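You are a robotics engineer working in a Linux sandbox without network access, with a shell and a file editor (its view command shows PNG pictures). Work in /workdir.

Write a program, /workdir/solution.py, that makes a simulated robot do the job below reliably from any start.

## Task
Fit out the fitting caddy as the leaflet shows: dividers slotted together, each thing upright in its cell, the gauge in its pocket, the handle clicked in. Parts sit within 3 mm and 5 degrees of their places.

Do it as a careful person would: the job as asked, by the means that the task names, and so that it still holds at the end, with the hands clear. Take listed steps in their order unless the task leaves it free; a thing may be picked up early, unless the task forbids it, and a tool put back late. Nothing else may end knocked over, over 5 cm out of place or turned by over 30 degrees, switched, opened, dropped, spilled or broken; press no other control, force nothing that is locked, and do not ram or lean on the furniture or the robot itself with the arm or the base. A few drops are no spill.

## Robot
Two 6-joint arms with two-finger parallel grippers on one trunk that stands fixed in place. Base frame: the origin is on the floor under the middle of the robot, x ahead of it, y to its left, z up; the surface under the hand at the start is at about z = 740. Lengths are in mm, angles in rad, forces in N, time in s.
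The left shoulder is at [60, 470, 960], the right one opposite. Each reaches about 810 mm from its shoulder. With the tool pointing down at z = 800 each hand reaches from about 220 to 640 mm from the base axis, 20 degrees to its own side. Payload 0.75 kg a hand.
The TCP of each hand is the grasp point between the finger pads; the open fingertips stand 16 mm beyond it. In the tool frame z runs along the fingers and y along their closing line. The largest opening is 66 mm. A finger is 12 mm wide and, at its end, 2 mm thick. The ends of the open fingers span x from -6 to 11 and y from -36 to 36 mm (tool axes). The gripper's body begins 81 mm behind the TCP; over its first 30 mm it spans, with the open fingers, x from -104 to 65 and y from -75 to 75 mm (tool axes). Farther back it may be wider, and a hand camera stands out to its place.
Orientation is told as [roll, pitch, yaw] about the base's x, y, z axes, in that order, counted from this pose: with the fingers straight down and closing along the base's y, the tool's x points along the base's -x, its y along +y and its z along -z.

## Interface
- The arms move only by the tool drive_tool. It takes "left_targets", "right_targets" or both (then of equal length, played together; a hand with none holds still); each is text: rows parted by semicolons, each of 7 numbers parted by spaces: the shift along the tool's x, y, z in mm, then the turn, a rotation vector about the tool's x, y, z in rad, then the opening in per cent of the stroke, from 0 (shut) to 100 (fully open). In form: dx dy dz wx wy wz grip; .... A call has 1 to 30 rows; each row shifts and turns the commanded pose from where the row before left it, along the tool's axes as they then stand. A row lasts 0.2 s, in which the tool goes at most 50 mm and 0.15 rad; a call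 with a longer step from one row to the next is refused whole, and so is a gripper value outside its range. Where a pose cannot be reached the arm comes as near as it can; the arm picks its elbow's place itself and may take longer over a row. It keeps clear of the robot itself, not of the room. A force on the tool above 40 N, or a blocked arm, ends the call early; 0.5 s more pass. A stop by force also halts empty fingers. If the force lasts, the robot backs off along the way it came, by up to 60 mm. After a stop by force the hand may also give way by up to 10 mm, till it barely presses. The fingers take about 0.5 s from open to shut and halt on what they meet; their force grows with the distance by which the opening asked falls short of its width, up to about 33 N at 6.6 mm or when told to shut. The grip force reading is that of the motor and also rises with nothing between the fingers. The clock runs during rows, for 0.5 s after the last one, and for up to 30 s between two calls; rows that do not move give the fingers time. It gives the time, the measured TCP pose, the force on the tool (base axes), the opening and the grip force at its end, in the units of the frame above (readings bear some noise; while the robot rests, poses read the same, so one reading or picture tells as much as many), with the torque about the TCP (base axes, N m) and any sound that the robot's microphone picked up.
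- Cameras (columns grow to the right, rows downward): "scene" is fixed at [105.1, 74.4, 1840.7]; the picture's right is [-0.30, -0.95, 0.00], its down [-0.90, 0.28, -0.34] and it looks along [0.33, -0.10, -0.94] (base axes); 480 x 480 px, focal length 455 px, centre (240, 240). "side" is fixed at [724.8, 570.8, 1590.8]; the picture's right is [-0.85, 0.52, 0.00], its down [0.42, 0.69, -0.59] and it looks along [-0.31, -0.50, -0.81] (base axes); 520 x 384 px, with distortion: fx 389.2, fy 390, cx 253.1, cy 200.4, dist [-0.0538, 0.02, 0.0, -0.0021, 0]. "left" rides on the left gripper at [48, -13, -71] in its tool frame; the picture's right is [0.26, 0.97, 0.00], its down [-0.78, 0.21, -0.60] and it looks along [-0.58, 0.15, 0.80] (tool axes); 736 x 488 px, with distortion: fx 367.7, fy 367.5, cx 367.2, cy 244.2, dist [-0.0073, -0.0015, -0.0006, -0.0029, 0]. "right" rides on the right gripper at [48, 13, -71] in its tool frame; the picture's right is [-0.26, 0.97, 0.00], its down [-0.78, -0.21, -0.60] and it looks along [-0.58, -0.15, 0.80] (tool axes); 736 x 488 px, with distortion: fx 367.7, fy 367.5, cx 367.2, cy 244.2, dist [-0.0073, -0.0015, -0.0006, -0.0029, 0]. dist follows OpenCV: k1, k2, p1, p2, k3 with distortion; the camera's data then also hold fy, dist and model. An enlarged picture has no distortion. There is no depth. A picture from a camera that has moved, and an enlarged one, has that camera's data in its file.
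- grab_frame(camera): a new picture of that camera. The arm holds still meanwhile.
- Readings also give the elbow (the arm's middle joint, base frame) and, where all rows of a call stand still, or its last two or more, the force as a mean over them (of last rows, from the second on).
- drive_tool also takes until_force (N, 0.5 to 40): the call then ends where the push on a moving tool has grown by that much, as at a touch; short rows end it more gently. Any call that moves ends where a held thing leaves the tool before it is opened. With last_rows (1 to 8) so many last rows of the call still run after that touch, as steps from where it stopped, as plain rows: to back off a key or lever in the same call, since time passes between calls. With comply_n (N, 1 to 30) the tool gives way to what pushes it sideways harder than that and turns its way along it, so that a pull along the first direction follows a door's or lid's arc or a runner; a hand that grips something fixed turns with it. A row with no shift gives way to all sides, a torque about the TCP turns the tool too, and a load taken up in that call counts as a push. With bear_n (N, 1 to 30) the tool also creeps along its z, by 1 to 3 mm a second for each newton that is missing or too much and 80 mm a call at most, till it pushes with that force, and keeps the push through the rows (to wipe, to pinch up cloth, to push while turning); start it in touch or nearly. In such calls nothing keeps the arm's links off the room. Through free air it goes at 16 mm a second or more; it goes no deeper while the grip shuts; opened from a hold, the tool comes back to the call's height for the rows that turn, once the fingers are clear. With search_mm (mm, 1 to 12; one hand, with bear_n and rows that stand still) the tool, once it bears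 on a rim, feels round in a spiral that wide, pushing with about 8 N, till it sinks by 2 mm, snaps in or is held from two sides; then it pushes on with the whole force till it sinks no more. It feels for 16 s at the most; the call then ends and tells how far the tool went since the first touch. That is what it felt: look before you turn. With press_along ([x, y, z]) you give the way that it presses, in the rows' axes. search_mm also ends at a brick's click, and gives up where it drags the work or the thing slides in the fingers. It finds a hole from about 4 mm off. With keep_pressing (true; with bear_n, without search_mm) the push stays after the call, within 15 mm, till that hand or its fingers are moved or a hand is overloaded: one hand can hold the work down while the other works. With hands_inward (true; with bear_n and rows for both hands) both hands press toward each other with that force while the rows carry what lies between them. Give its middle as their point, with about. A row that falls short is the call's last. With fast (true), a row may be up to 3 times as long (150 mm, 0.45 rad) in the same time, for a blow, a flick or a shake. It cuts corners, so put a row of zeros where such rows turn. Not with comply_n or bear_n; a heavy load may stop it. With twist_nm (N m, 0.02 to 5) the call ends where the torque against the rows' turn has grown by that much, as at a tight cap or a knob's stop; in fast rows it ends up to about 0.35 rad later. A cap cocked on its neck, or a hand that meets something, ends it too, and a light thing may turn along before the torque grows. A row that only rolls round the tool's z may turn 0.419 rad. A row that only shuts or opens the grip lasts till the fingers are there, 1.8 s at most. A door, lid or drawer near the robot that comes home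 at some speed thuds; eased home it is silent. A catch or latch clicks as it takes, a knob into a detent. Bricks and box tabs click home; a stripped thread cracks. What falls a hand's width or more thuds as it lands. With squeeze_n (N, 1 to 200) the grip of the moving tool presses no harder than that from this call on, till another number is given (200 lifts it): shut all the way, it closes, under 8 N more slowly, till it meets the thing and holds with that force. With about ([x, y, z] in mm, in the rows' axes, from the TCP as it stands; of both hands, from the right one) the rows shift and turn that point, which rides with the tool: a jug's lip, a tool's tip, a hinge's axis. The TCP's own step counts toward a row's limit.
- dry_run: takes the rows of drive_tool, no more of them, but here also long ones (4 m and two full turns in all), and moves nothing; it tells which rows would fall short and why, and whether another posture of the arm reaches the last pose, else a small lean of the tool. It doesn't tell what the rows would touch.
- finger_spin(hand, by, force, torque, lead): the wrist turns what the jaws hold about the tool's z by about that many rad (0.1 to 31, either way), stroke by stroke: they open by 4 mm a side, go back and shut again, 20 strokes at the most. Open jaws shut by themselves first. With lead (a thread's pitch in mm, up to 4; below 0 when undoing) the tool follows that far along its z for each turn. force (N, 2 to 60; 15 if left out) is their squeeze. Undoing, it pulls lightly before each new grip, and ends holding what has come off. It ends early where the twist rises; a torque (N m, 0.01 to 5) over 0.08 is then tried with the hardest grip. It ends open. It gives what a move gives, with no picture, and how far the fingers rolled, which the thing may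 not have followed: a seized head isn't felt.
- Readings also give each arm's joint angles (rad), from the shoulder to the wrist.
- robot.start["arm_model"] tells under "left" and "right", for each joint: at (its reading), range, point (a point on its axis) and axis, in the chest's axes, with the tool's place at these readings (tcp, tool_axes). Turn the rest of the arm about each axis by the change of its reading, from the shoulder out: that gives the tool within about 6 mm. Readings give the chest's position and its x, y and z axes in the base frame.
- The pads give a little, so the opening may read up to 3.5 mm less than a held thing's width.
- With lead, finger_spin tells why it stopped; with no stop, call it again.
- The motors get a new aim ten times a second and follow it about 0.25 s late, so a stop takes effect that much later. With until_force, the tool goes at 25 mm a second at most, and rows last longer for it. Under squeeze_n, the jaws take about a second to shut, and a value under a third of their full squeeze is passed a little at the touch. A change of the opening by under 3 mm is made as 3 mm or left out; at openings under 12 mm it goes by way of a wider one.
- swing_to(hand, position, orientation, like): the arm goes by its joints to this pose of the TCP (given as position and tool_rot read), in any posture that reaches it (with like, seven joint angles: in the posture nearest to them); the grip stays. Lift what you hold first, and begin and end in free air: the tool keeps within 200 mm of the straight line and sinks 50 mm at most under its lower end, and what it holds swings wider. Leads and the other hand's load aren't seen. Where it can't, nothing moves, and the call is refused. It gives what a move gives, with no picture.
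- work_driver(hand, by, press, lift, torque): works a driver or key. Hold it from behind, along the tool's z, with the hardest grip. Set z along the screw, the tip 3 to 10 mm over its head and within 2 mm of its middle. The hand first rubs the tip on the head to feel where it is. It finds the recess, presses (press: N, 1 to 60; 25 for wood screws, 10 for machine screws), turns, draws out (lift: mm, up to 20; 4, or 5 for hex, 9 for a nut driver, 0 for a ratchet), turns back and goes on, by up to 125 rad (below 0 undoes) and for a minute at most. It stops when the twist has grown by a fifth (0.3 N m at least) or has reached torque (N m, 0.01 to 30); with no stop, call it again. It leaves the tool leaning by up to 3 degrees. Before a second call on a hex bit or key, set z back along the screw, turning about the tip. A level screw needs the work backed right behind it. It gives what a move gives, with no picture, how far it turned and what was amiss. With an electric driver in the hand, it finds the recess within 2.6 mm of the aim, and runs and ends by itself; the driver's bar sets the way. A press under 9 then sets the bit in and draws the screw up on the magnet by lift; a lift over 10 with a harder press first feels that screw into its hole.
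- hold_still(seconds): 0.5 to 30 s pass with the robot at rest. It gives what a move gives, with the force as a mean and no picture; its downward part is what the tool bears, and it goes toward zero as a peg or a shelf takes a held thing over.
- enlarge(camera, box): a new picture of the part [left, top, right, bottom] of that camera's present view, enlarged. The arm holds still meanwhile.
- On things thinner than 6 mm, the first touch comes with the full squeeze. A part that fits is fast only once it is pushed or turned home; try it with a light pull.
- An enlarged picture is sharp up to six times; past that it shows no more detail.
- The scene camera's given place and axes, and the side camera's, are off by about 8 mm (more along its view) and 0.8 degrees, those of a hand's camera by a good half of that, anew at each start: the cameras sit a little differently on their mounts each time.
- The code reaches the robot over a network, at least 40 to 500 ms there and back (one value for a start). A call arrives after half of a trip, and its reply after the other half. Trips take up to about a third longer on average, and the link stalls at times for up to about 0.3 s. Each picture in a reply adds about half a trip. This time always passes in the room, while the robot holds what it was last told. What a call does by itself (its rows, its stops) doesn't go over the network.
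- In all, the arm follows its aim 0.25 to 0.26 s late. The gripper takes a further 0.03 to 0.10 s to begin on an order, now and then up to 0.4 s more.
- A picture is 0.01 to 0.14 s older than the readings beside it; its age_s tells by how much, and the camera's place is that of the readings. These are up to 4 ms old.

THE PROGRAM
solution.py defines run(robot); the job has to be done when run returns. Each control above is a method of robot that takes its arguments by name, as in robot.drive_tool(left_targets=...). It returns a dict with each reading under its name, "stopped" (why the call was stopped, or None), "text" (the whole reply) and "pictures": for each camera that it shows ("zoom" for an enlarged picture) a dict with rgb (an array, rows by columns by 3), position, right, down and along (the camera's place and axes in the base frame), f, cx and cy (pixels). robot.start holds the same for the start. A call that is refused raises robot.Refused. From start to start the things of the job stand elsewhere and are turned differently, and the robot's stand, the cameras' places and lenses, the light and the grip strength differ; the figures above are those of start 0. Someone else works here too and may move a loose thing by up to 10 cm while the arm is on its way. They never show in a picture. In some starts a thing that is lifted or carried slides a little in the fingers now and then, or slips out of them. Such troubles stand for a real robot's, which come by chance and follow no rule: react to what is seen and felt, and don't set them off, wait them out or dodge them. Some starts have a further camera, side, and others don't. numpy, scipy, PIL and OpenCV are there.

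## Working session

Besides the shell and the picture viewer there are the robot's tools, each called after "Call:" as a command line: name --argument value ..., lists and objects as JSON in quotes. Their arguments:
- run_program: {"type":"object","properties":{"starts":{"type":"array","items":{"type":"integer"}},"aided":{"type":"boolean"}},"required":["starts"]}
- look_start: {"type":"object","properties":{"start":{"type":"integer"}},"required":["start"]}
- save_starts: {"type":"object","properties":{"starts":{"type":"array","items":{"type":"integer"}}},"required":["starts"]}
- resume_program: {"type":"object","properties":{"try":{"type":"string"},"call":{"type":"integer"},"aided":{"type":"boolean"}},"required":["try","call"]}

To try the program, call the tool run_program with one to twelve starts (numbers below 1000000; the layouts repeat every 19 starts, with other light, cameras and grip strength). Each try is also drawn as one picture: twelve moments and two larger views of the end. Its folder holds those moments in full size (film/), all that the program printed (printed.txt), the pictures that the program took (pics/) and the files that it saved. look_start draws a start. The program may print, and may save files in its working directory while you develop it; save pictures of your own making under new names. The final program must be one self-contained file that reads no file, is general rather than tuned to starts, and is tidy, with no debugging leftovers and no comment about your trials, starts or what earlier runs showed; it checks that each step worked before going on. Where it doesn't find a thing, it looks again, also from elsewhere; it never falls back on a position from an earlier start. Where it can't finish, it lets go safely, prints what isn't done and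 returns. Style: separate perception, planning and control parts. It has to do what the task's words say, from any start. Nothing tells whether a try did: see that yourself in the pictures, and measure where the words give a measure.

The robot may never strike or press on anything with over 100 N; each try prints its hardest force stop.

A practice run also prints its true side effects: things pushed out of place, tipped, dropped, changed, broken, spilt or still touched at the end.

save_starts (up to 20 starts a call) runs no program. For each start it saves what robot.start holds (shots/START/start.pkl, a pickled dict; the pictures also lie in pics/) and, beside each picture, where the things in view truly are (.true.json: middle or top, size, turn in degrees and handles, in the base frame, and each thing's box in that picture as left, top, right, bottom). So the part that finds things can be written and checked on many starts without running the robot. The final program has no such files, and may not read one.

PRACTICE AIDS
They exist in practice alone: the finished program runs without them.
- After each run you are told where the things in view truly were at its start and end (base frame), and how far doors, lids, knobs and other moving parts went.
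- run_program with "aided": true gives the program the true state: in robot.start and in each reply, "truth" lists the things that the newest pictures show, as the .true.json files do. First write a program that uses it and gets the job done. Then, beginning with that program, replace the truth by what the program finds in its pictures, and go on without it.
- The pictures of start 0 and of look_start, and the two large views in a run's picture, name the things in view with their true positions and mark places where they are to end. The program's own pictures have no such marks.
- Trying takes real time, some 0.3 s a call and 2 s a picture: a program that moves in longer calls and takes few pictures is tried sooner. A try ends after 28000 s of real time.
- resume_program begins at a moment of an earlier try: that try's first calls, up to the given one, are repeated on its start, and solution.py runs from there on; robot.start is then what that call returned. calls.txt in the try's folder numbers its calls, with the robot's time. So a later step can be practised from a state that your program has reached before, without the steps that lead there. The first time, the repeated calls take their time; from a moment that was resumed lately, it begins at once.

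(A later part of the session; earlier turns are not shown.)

```bash
cd /workdir; ls; wc -l lib/*.py; cat build.py
```

```text
build.py
dbg
lib
pics
runs
shots
solution.py
start0
tmp
   207 lib/arm.py
    90 lib/base.py
   106 lib/dbg.py
    50 lib/dev.py
    26 lib/drop.py
   219 lib/eyes.py
   165 lib/find.py
   291 lib/fit.py
   138 lib/geom.py
   464 lib/job.py
   132 lib/kin.py
   212 lib/parts.py
   339 lib/plan.py
    42 lib/rec.py
   154 lib/solids.py
  2635 total
"""Concatenate the library into a self-contained solution.py; with --dev [body of run] the logging is added."""
import re,sys
dev='--dev' in sys.argv
out=['"""Fits out the fitting caddy: dividers, things, gauge and handle, guided by the cameras."""\n']
for name in 'geom solids parts fit find kin arm eyes plan job'.split():
    s=open(f'/workdir/lib/{name}.py').read()
    s=re.sub(r'^from \w+ import \*\n','',s)
    if not dev: s=s.replace('        self.fit = fit\n','').replace('self.fit = fit.refine()','fit.refine()')
    out.append(s.rstrip('\n')+'\n\n')
if dev:
    out.append(open('/workdir/lib/rec.py').read())
    d=open('/workdir/lib/dev.py').read();out.append(d[d.index('np.set_printoptions'):d.index('def shape_step')])
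    s=open('/workdir/lib/dbg.py').read().replace('from job import *\n','').replace('from dev import draw,mont,time\n','').replace('import rec,','import ')
    out.append(re.sub(r'\brec\.(?=[A-Z]|pack)','',s))
    out.append('def run(robot):\n    main(robot)\n')
open('/workdir/solution.py','w').write(''.join(out).rstrip('\n')+'\n')
```

```bash
cd /workdir; cat lib/arm.py
```

```text
from kin import *

# ======================================================================================
# Control: moving an arm and its fingers.
# ======================================================================================

STROKE = 66.0


class Trouble(Exception):
    """A step did not go as planned."""


class Stopped(Trouble):
    """The robot ended a move early."""


class Hopeless(Trouble):
    """Trying again would not help."""


def above(T, height):
    """The hand's pose T drawn up as steeply as it can be without a move along the fingers' closing line."""
    return shift(*height * unit(Z - T[2, 1] * T[:3, 1])) @ T


class Link:
    """The robot, with its latest readings, and whether it has heard a catch take."""

    def __init__(self, robot):
        self.robot, self.reading = robot, robot.start
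        self.clicked = False

    def move(self, control, **arguments):
        try:
            self.reading = getattr(self.robot, control)(**arguments)
        except self.robot.Refused as refusal:
            raise Trouble(f'the robot refused a move: {refusal}') from refusal
        self.clicked |= any(sound in str(self.reading.get('heard')) for sound in ('snap', 'click'))
        return self.reading['stopped']

    def picture(self, camera, box=None):
        if box is None:
            return self.robot.grab_frame(camera=camera)['pictures'][camera]
        return self.robot.enlarge(camera=camera, box=box)['pictures']['zoom']


class Arm:
    """`read` is the tool's pose by the motors, `aim` its commanded pose, and `hand` stands where
    it is believed to be. Goals are given as joint angles."""

    def __init__(self, link, name):
        self.link, self.name, self.side = link, name, 1 if name == 'left' else -1
        self.kinematics = Kinematics(link.reading['arm_model'][name], link.reading['chest position'])
        self.friction, self.error = Friction(self.kinematics), PoseError(self.kinematics)
        self.hand = Body(f'{name} hand', hand_solids(STROKE, self.side))
        self.limbs = Body(f'{name} arm', self.hand.solids)
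        self.refresh()
        self.camera = Frame(camera_pose(link.reading['pictures'][name]), self.hand)
        self.aim, self.aim_known = self.read, False
        self.opening, self.squeeze = STROKE, 200
        self.held = None

    def refresh(self):
        reading = self.link.reading
        R = Rotation.from_euler('xyz', reading[f'{self.name}_tool_rot']).as_matrix() @ DOWN
        self.read = pose(R, reading[f'{self.name}_position'])
        self.q = self.kinematics.inverse(self.read)
        self.gap, self.force = reading[f'{self.name}_finger_gap'], np.array(reading[f'{self.name}_ft_force'])
        twist, self.doubt = self.error.predict(self.q)
        self.hand.T = nudged(self.read, twist)
        self.hand.set_solids(hand_solids(round(2 * self.gap) / 2, self.side))
        self.limbs.set_solids(self.limb_solids(self.q))

    def limb_solids(self, q):
        points = self.kinematics.links(q)[1]
        reach = 30 * unit(points[WRIST] - points[ELBOW])
        return [Round(points[SHOULDER] - 60 * Z, points[ELBOW] + 30 * Z, 65, 50, 'robot', drawn=False),
                Round(points[ELBOW] - 2 * reach, points[WRIST] + reach, 50, 42, 'robot', drawn=False)]

    def sighted(self, doubt):
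        """Learn from where a picture has just put the hand."""
        self.error.add(self.q, twist_between(self.read, self.hand.T), doubt)
        self.doubt = self.error.predict(self.q)[1]

    def hand_at(self, q):
        return nudged(self.kinematics.forward(q), self.error.predict(q)[0])

    def joints_for(self, T):
        """The joint readings at which the hand truly is at T."""
        q = self.kinematics.inverse(T)
        for _ in range(3):
            q = self.kinematics.inverse(nudged(T, -self.error.predict(q)[0]))
        return q

    def swing(self, q):
        """Go by the joints, in free air; this also makes the commanded pose known."""
        command = self.friction.command(q, 0)
        aim = self.kinematics.forward(command)
        angles = Rotation.from_matrix(aim[:3, :3] @ DOWN).as_euler('xyz')
        stopped = self.link.move('swing_to', hand=self.name, position=aim[:3, 3].tolist(),
                                 orientation=angles.tolist(), like=np.insert(command, 2, 0).tolist())
        self.aim_known = True
        self.arrive(aim, stopped)

    def arrive(self, aim, stopped):
        self.refresh()
        self.aim = self.read if stopped else aim
        if stopped:
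            self.aim_known = False
            raise Stopped(f'the {self.name} arm was stopped: {stopped}')
        if self.held and not self.grips(self.held):
            raise Trouble(f'the {self.held.name} has left the fingers')

    def grips(self, part):
        """Whether the shut fingers stand as far apart as the part is wide."""
        width = part.breadth(inv(part.T) @ self.hand.T)
        return max(width - 6.5, 0.4 * width) < self.gap < width + 2.5

    def drive(self, commands, free=False):
        """Send joint commands as rows, one to a row; `free` if the hand will touch nothing."""
        aims, last, start = [], self.aim, self.q
        for command in commands:
            twist = twist_between(last, self.kinematics.forward(command))
            count = int(max(norm(twist[:3]) / 48, norm(twist[3:]) / 0.145)) + 1
            aims += [nudged(last, twist * (k + 1) / count) for k in range(count)]
            last = aims[-1]
        for first in range(0, len(aims), 30):
            aim, rows = self.aim, []
            for target in aims[first:first + 30]:
                # Rows are read to 0.1 mm; the next row makes up for what is rounded off.
                step = inv(aim) @ target
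                way, spin = step[:3, 3].round(1), rotvec(step[:3, :3]).round(4)
                aim = aim @ pose(turn(spin), way)
                rows.append(' '.join(f'{value:.4f}' for value in (*way, *spin, 100 * self.opening / STROKE)))
            self.arrive(aim, self.link.move('drive_tool', **{f'{self.name}_targets': '; '.join(rows)}, squeeze_n=self.squeeze))
        if free and self.aim_known:
            self.friction.learn(start, commands, self.q)

    def follow(self, path, free):
        """Go through joint angles. The commands lead by what friction will take, and take that up
        before the move begins, so that the joints start together."""
        path, anchor = np.array(path), self.q
        band = self.friction.sag_and_band(anchor)[1]
        push = np.clip((self.kinematics.inverse(self.aim) - self.friction.command(anchor, 0)) / band, -1, 1)
        ahead = path[min(2, len(path) - 1)] - anchor
        push = np.where(abs(ahead) > 0.003, np.sign(ahead), push)
        commands = [self.friction.command(anchor, push)]
        for q in path:
            moved = abs(q - anchor) > 0.0015
            push, anchor = np.where(moved, np.sign(q - anchor), push), np.where(moved, q, anchor)
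            commands.append(self.friction.command(anchor, push))
        self.drive(commands, free)

    def run(self, legs):
        """Travel the legs of a route, which ends in free air."""
        for leg in legs:
            self.follow(leg[1:], True)
        if not self.aim_known:
            self.swing(legs[-1][-1] if legs else self.q)

    def trace(self, poses, free=False):
        """Take the hand through poses nearby, one to a row; tell how far it stays above the last."""
        start, end = self.q, self.joints_for(poses[-1])
        if norm(poses[-1][:3, 3] - self.hand.p) > 160 or self.kinematics.ease(end) < -0.15:
            raise Trouble(f'the {self.name} hand cannot go straight there')
        line = np.array([self.kinematics.inverse(T) for T in [self.hand.T, *poses]])
        self.follow((line + np.linspace(start - line[0], end - line[-1], len(line)))[1:], free)
        return self.hand.p[2] - poses[-1][2, 3]

    def glide(self, T, step=6.0, free=True):
        return self.trace(between(self.hand.T, T, step), free)

    def lower(self, T, free=True, stride=14.0):
        """Go down to T by stages, and stop where the hand is held up; tell whether it got there."""
        start, twist = self.hand.T, twist_between(self.hand.T, T)
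        count = int(norm(twist[:3]) / stride) + 1
        return all(self.glide(nudged(start, twist * (k + 1) / count), 4.0, free) < 6 for k in range(count))

    def rise(self, height):
        self.glide(shift(0, 0, height) @ self.hand.T if self.held else above(self.hand.T, height), 5.0)

    def settle(self, goal, points, tolerance, tries=5):
        """Rock the joints that stick off the goal, ever less, until the points (in the tool's frame)
        miss their places by less than the tolerance; heights count little."""
        T, J = self.kinematics.forward(goal), self.kinematics.jacobian(goal)
        effects = np.array([J[:3] - cross_matrix(T[:3, :3] @ p) @ J[3:] for p in points]) * [[1], [1], [0.3]]
        fading = np.linspace(1, 0, 13) * (-1) ** np.arange(13)
        for _ in range(tries):
            miss = goal - self.q
            if norm(effects @ miss, axis=1).max() < tolerance:
                break
            each = norm(effects, axis=1).max(0) * abs(miss)
            rocked = each > min(0.6 * tolerance, 0.7 * each.max())
            centre = self.friction.command(np.where(rocked, goal, self.q), 0)
            swing = rocked * np.sign(miss) * (self.friction.sag_and_band(goal)[1] * 1.3 + 0.003)
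            self.drive([centre + share * swing for share in fading], True)
        return norm(effects @ (goal - self.q), axis=1).max()

    def press(self, q, force):
        """Bear on what the fingers touch at the joint angles q: each joint gives its share of the force."""
        torques = self.kinematics.jacobian(q)[:3].T @ force / 1000
        self.drive([self.friction.command(q, np.clip(torques, -1, 1)) + torques / self.friction.STIFFNESS] * 3)

    def set_opening(self, gap, squeeze=None):
        self.opening, self.squeeze = float(np.clip(gap, 0, STROKE)), squeeze or self.squeeze
        self.drive([self.kinematics.inverse(self.aim)] * 3)
```

```bash
cd /workdir; cat lib/job.py
```

```text
from plan import *

# ======================================================================================
# The job: skills made of looking, planning and moving, and the order in which they are used.
# ======================================================================================

HOVER = 45.0
SCOUTED = [(x, y) for y in (0, 220, 440) for x in (330, 560)]      # on an arm's own side


def misplacement(part, goal):
    """The twist from the nearest twin of the goal to the part, in that twin's axes."""
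    local = inv(goal) @ part.T
    yaw = yaw_of(local)
    twin = upright(0, 0, 0, yaw - (wrap(yaw, part.period) if part.period else 0))
    return twist_between(np.eye(4), inv(twin) @ local)


def righted(part):
    """The pose that a part takes between the fingers if it only leans."""
    held = part.parent is not None and not isinstance(part.parent, Part)
    return part.T if held or lying(part.T) else upright(*part.p, yaw_of(part.T))


class Skills:
    def __init__(self, robot):
        self.link, self.kit = Link(robot), Kit()
        self.arms = [Arm(self.link, name) for name in ('left', 'right')]
        self.eyes = Eyes(self.link, self.kit, self.arms)
        self.planner = Planner(self.kit, self.eyes)
        self.rack_drawn = 0.0

    def holder(self, part):
        return next((arm for arm in self.arms if arm.held is part), None)

    def parking(self, arm):
        return arm.kinematics.inverse(leaning(-0.5 * arm.side, 0, (170, 475 * arm.side, 1120)))

    def park(self, arm):
        if abs(arm.q - self.parking(arm)).max() > 0.1:
            self.travel(arm, self.parking(arm))

    def travel(self, arm, goal):
        other = self.planner.other(arm)
        free = other.held or self.planner.apart(arm, goal, arm.hand_at(goal), (other.hand, other.limbs)) > 60
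        legs = self.planner.route(arm, goal) if free else None
        if legs is None and not other.held and abs(other.q - self.parking(other)).max() > 0.1:
            way_out = self.planner.route(other, self.parking(other))
            if way_out is not None:
                other.run(way_out)
                legs = self.planner.route(arm, goal)
        if legs is None:
            raise Trouble(f'no free way for the {arm.name} hand')
        arm.run(legs)

    def reach(self, arm, goal):
        """Travel with an empty hand, open so that its camera sees."""
        arm.opening = STROKE
        self.travel(arm, goal)

    def see(self, arm, part, observer=None, loose=1.0):
        if self.holder(part):
            hand = part.parent
            freedom = spread([1, 0.4, 1], [1, 1.2, 0.7], hand.T[:3, :3], hand.p - part.p)
        else:
            freedom = freedom_at_rest(part)
        if not self.eyes.look(arm, part, observer, loose * freedom):
            raise Trouble(f'the {part.name} is not where it should be')

    def approach(self, arm, part, grip):
        """Look at the part from above, lower the open fingers to it, and look again."""
        def goal():
            return righted(part) @ grip

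        giver = self.holder(part)
        self.reach(arm, arm.joints_for(above(goal(), HOVER)))
        try:
            self.see(arm, part, giver, 2.0 if giver else 1.0)
        except Trouble:
            if not giver:
                self.eyes.refute(part)
            raise
        arm.opening = self.planner.opening(arm, part, goal(), part.play[0])
        arm.glide(above(goal(), 25))
        if not arm.lower(goal()):
            raise Trouble(f'the fingers landed on something at the {part.name}')
        for _ in range(3):
            arm.settle(arm.joints_for(goal()), [PADS], 1.3, 3)
            self.see(arm, part, giver, 0.6)
            if norm(apply(arm.hand.T, PADS) - apply(goal(), PADS)) < 2.2:
                break

    def grasp(self, arm, part, grip):
        self.approach(arm, part, grip)
        if lying(part.T) and isinstance(part, Plate):
            arm.glide(shift(0, 0, -5) @ arm.hand.T, 2.0, False)     # till the fingertips bear on what it lies on
        arm.set_opening(0, part.squeeze)
        part.T = righted(part)
        if not arm.grips(part):
            raise Trouble(f'the fingers did not shut on the {part.name}')

    def take(self, arm, part, grip):
        giver = self.holder(part)
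        self.grasp(arm, part, grip)
        part.ride(arm.hand)
        # The fingers have centred the part, and turned it flat between them.
        part.set_local(nudged(inv(grip), twist_between(inv(grip), part.local) * [1, 0, 1, 0, 1, 0]))
        arm.held = part
        if giver:
            giver.held = None
            giver.set_opening(giver.gap + 20)
            giver.glide(giver.hand.T @ shift(0, 0, -60))
        else:
            arm.rise(HOVER)

    def hand_over(self, giver, part):
        """Hold the part out upright, and take it from above with the other hand; tell whether there is a way to."""
        way = self.planner.meeting(giver, part)
        if way.arm:
            self.travel(giver, giver.joints_for(way.goal @ inv(part.local)))
            part.T = part.T @ way.start
            self.take(way.arm, part, way.grip)
            self.park(giver)
        return way.arm is not None

    def let_go(self, arm, support):
        part, arm.held = arm.held, None
        part.ride(support)
        arm.set_opening(self.planner.opening(arm, part, arm.hand.T, 20))

    def slide_rack(self, distance):
        """Slide the rack along itself, by the plate in it that is easiest to reach."""
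        rack = self.kit.rack
        way, plate = min(((self.planner.cheapest(plate, righted(plate), None), plate) for plate in self.eyes.family(rack)[1:]),
                         key=lambda option: option[0].cost + option[1].p[0] / 100)
        if way.arm is None:
            raise Trouble('the rack is out of reach')
        plate.T, arm = way.start, way.arm
        self.grasp(arm, plate, way.grip)
        before = rack.p
        rack.ride(arm.hand)
        try:
            arm.glide(shift(*(distance * rack.T[:3, 1] + 1.5 * Z)) @ arm.hand.T, 4.0, False)
        finally:
            rack.ride(None)
            rack.T = upright(*rack.p[:2], TABLE, yaw_of(rack.T))
            self.rack_drawn += (rack.p - before) @ rack.T[:3, 1]
        arm.set_opening(plate.width + plate.play[0])
        arm.rise(HOVER)
        self.see(arm, rack, loose=2.0)

    def bring(self, arm, part, T):
        """Carry the held part to T, and have the other hand watch; tell that hand, if it can."""
        self.travel(arm, arm.joints_for(T @ inv(part.local)))
        observer = self.planner.other(arm)
        view = self.planner.viewpoint(observer, part, shift(0, 0, TABLE + FLOOR - T[2, 3]) @ T)
        if view is None:
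            return None
        if view is not observer.q:
            self.reach(observer, view)
        return observer

    def set_down(self, arm, part, support, place):
        """Stand a thing at its place in the caddy, or (with no support) on the table."""
        def goal():
            return support.T @ place if support else place

        def hand_for(height):
            return shift(0, 0, height) @ goal() @ inv(part.local)

        foot = [part.local[:3, 3]]
        observer = self.bring(arm, part, shift(0, 0, 65 if support else 40) @ goal())
        self.see(arm, part, observer, 2.0)
        arm.glide(hand_for(36))
        arm.settle(arm.joints_for(hand_for(36)), foot, 2.0, 4)
        if not arm.lower(hand_for(5)):
            raise Trouble(f'the {part.name} caught on something')
        self.see(arm, part, observer)
        for _ in range(5):
            if support:
                arm.settle(arm.joints_for(hand_for(5)), foot, 0.8, 4)
            arm.glide(hand_for(-1), 3.0, False)
            self.see(arm, part, observer)
            miss = misplacement(part, goal())
            if not support or (norm(miss[:2]) < 1.5 and abs(miss[5]) < 2.5 * DEG):
                break
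            arm.glide(hand_for(5), 3.0)
        self.let_go(arm, support)
        part.T = upright(*part.p[:2], goal()[2, 3], yaw_of(part.T))
        arm.rise(HOVER)
        self.see(arm, part, observer)

    def slot_in(self, arm, part, place):
        """Put a plate or the handle in by one end first. That end gropes for its slot short of its
        place and is pushed home, which lines up the other; this sways a little as it comes down."""
        caddy = self.kit.caddy
        end = np.sign((arm.kinematics.shoulder - caddy.p) @ (caddy.T @ place)[:3, 0])
        tips = np.array([[end * part.tip, 0, 0], [-end * part.tip, 0, 0]])

        def part_at(height, slant, along, aside=0.0, sway=0.0):
            tip = tips[0] + [end * along, aside, RIM + height - place[2, 3]]
            return caddy.T @ place @ pose(turn((Y * end * slant + Z * sway) / (2 * part.tip)), tip) @ shift(*-tips[0])

        def hand_for(*stage):
            return part_at(*stage) @ inv(part.local)

        def measure(loose=1.0):
            """For both ends: how far they are along the slot, beside it, and above the rim."""
            self.see(arm, part, observer, loose)
            return (apply(inv(caddy.T @ place) @ part.T, tips) - tips) * [end, 1, 1] + [0, 0, place[2, 3] - RIM]

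        def move_through(stages):
            arm.trace(between(arm.hand.T, hand_for(*stages[0]), 1.5) + [hand_for(*stage) for stage in stages[1:]])

        observer = self.bring(arm, part, part_at(40, 9, 0))
        ends = measure(2.0)
        for _ in range(10):
            if ends[:, 2].max() < -2.5:
                break
            if ends[0, 2] < -2.5:
                sways = 2.0 * np.sin(np.arange(14) * np.pi / 2) * (np.arange(14) < 12)
                move_through(np.c_[np.linspace((-5, 9, part.setback, 0), (-11, 2, part.setback, 0), 14), sways])
            else:
                poised = (4, 9, -part.setback)
                arm.glide(hand_for(*poised))
                for _ in range(3):
                    arm.settle(arm.joints_for(hand_for(*poised)), apply(part.local, tips), 0.7)
                    if abs(measure()[:, :2] - [-part.setback, 0]).max() < 1.1:
                        break
                stages = np.linspace((0, 9, -part.setback, 0), (-6, 10, -part.setback, 0), 22)
                phase = np.arange(18) * 2 * np.pi / 4.5
                stages[2:20, 2:] += np.c_[np.cos(phase), np.sin(phase)] * np.linspace(0.3, 1, 18)[:, None] * part.groping
                move_through(stages)
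            ends = measure()
        else:
            raise Trouble(f'the {part.name} does not go in')
        arm.lower(hand_for(place[2, 3] - RIM - 1.5, 0, 0), False)
        measure()
        self.let_go(arm, caddy)
        arm.rise(HOVER)
        self.see(arm, part, observer, 2.0)

    def click_in(self):
        """Set the fingertips astride the handle's bar, and press ever harder until it clicks."""
        handle = self.kit.handle
        arm, grip = self.planner.astride(handle)
        self.approach(arm, handle, grip)
        arm.set_opening(handle.width / 2 + 1, handle.squeeze)
        arm.glide(above(handle.T @ grip, -11), 2.0, False)
        touch = arm.q
        for force in range(6, 40, 5):
            arm.press(touch, -force * Z)
            if self.link.clicked:
                break
        arm.press(touch, 0 * Z)
        arm.rise(HOVER)
        if not self.link.clicked:
            raise Trouble('the handle has not clicked')

    def put_aside(self, arm):
        """Let go of the held part on a free spot of the table, or else on what lies under it."""
        part = arm.held
        with contextlib.suppress(Trouble):
            for spot in self.planner.free_spots(part)[:1]:
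                goals = (self.planner.nearest_twin(arm, part, spot @ rest) for rest in (np.eye(4), part.rests[-1]))
                for goal in [goal for goal in goals if goal is not None][:1]:
                    self.travel(arm, arm.joints_for(shift(0, 0, HOVER) @ goal @ inv(part.local)))
        with contextlib.suppress(Trouble):
            arm.lower(shift(0, 0, TABLE - corners(part)[:, 2].min()) @ arm.hand.T, False)
        self.let_go(arm, None)
        self.eyes.forget(part)
        arm.rise(HOVER)


class Job(Skills):
    def __init__(self, robot):
        super().__init__(robot)
        self.troubled = False

    def insist(self, step, done, tries=9):
        """Repeat the step until it is done, and recover from trouble in between; tell whether it is."""
        for _ in range(tries):
            try:
                if self.troubled:
                    self.recover()
                if done():
                    return True
                step()
            except Hopeless as trouble:
                print(f'Giving up a step: {trouble}.')
                break
            except Trouble as trouble:
                print(f'Trying again: {trouble}.')
                self.troubled = True
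        return done()

    def once(self, step):
        """Get through the step once without trouble."""
        passed = []
        return self.insist(lambda: passed.append(step()), lambda: bool(passed), 3)

    def survey(self):
        for arm in self.arms:
            arm.swing(self.parking(arm))
            self.eyes.calibrate(arm)
        views = self.eyes.overhead_views()
        self.eyes.find(self.eyes.missing(), views)
        if not self.eyes.known:
            raise Trouble('nothing is seen on the table')
        self.eyes.level_overhead(views)
        self.eyes.register()
        self.planner.table = ConvexHull(np.vstack([corners(part)[:, :2] for part in self.eyes.standing()]))

    def review(self):
        """Get the free arms out of the way and look at everything anew from above."""
        for arm in self.arms:
            if not arm.held:
                self.park(arm)
        views = self.eyes.overhead_views()
        self.eyes.confirm(views)
        self.eyes.find(self.eyes.missing(), views, dropped=True)

    def seek(self, part):
        """Look for a missing part from above, and then through the hands' cameras."""
        self.review()
        for arm, (x, y) in itertools.product(self.arms, SCOUTED):
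            if part in self.eyes.known:
                return
            viewpoint = None if arm.held else self.planner.overview(arm, np.array([x, y * arm.side, TABLE]))
            if viewpoint is not None:
                self.reach(arm, viewpoint)
                view = self.eyes.view(arm.name)
                self.eyes.locate(arm, view, np.linalg.cholesky(arm.doubt))
                self.eyes.find(part.chain()[-1:], [view], dropped=True)
        if part not in self.eyes.known:
            raise Hopeless(f'the {part.name} was not found')

    def recover(self):
        """After trouble: get the hands free, and find out where everything is."""
        for arm in self.arms:
            if arm.held is self.kit.handle and self.link.clicked:
                self.let_go(arm, self.kit.caddy)
            if arm.held and not arm.grips(arm.held):
                self.eyes.forget(arm.held)
                arm.held = None
            if not arm.held and arm.opening < 1:
                arm.set_opening(arm.gap + 10)
            if arm.hand.p[2] < TABLE + 160:
                arm.rise(min(HOVER, TABLE + 170 - arm.hand.p[2]))
        self.troubled = False
        self.review()

    def seated(self, part):
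        if part.parent is not self.kit.caddy or part not in self.eyes.known:
            return False
        miss = misplacement(part, self.kit.caddy.T @ part.place)
        return norm(miss[:3]) < (6 if part is self.kit.handle else 2.2) and norm(miss[3:]) < 4 * DEG

    def in_place(self, part):
        if part is self.kit.handle:
            return part.parent is self.kit.caddy and self.link.clicked
        return self.seated(part) and part in self.eyes.measured

    def move_part(self, part):
        """One carry: to the part's place, or to a spot from where it gets there better."""
        part.T = righted(part)
        if part.parent is self.kit.rack:
            distance = self.planner.rack_slide(part)
            if distance:
                self.slide_rack(distance)
        way, direct = self.planner.next_transfer(part)
        if way.arm is None:
            raise Trouble(f'the {part.name} is out of reach')
        part.T, to_caddy = way.start, inv(self.kit.caddy.T)
        self.link.clicked &= part is not self.kit.handle
        self.take(way.arm, part, way.grip)
        if direct:
            self.place(way.arm, part, to_caddy @ way.goal)
        elif way.goal is not None:
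            self.set_down(way.arm, part, None, way.goal)

    def carry_on(self, arm, part):
        """Bring a held part to its place; if this grip can't, pass it on or put it down."""
        caddy = self.kit.caddy
        goal = self.planner.nearest_twin(arm, part, caddy.T @ part.place)
        if goal is not None:
            self.place(arm, part, inv(caddy.T) @ goal)
        elif not self.hand_over(arm, part):
            self.put_aside(arm)

    def place(self, arm, part, place):
        if part in self.kit.things:
            self.set_down(arm, part, self.kit.caddy, place)
        else:
            self.slot_in(arm, part, place)

    def advance(self, part):
        """Do what comes next for this part."""
        caddy = self.kit.caddy
        if caddy not in self.eyes.known or part not in self.eyes.known:
            self.seek(part if caddy in self.eyes.known else caddy)
        elif self.holder(part):
            self.carry_on(self.holder(part), part)
        elif part is self.kit.handle and self.seated(part):
            self.click_in()
        else:
            if not self.eyes.glance():
                self.review()
            if part in self.eyes.known:
                self.move_part(part)

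    def fit(self, parts):
        """Bring the parts to their places, as far as that can be done."""
        for part in parts:
            self.insist(lambda: self.advance(part), lambda: self.in_place(part))
            for arm in self.arms:
                if arm.held:
                    self.once(lambda: arm.held and self.put_aside(arm))
            if part in self.kit.dividers and not self.in_place(part):
                raise Hopeless('the other parts depend on the dividers')

    def inspect(self):
        """Measure what is in the caddy, with both hands' cameras."""
        watchers = []
        self.withdraw()
        for arm in self.arms:
            viewpoint = self.planner.overview(arm, self.kit.caddy.p + 40 * Z)
            if viewpoint is not None:
                self.reach(arm, viewpoint)
                watchers.append(arm)
        for part in self.eyes.inspect(watchers):
            self.eyes.forget(part)

    def withdraw(self):
        for arm in self.arms:
            self.park(arm)

    def work(self):
        if not self.once(self.survey):
            return
        for part in self.eyes.missing():
            self.insist(lambda: self.seek(part), lambda: part in self.eyes.known, 2)
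        self.assemble()

    def assemble(self):
        kit = self.kit
        self.fit(kit.dividers + kit.things)
        self.once(self.inspect)
        self.fit(kit.things)
        self.insist(lambda: self.slide_rack(-self.rack_drawn), lambda: abs(self.rack_drawn) < 30, 3)
        self.fit([kit.gauge, kit.handle])
        self.once(self.inspect)
        self.fit(kit.things + [kit.gauge, kit.handle])


def run(robot):
    job = Job(robot)
    try:
        job.work()
    except Hopeless as trouble:
        print(f'Stopping: {trouble}.')
    job.once(job.withdraw)
    undone = [part.name for part in job.kit.steps if not job.in_place(part)]
    print(f'Not in place: {", ".join(undone)}.' if undone else 'The caddy is fitted out.')
```

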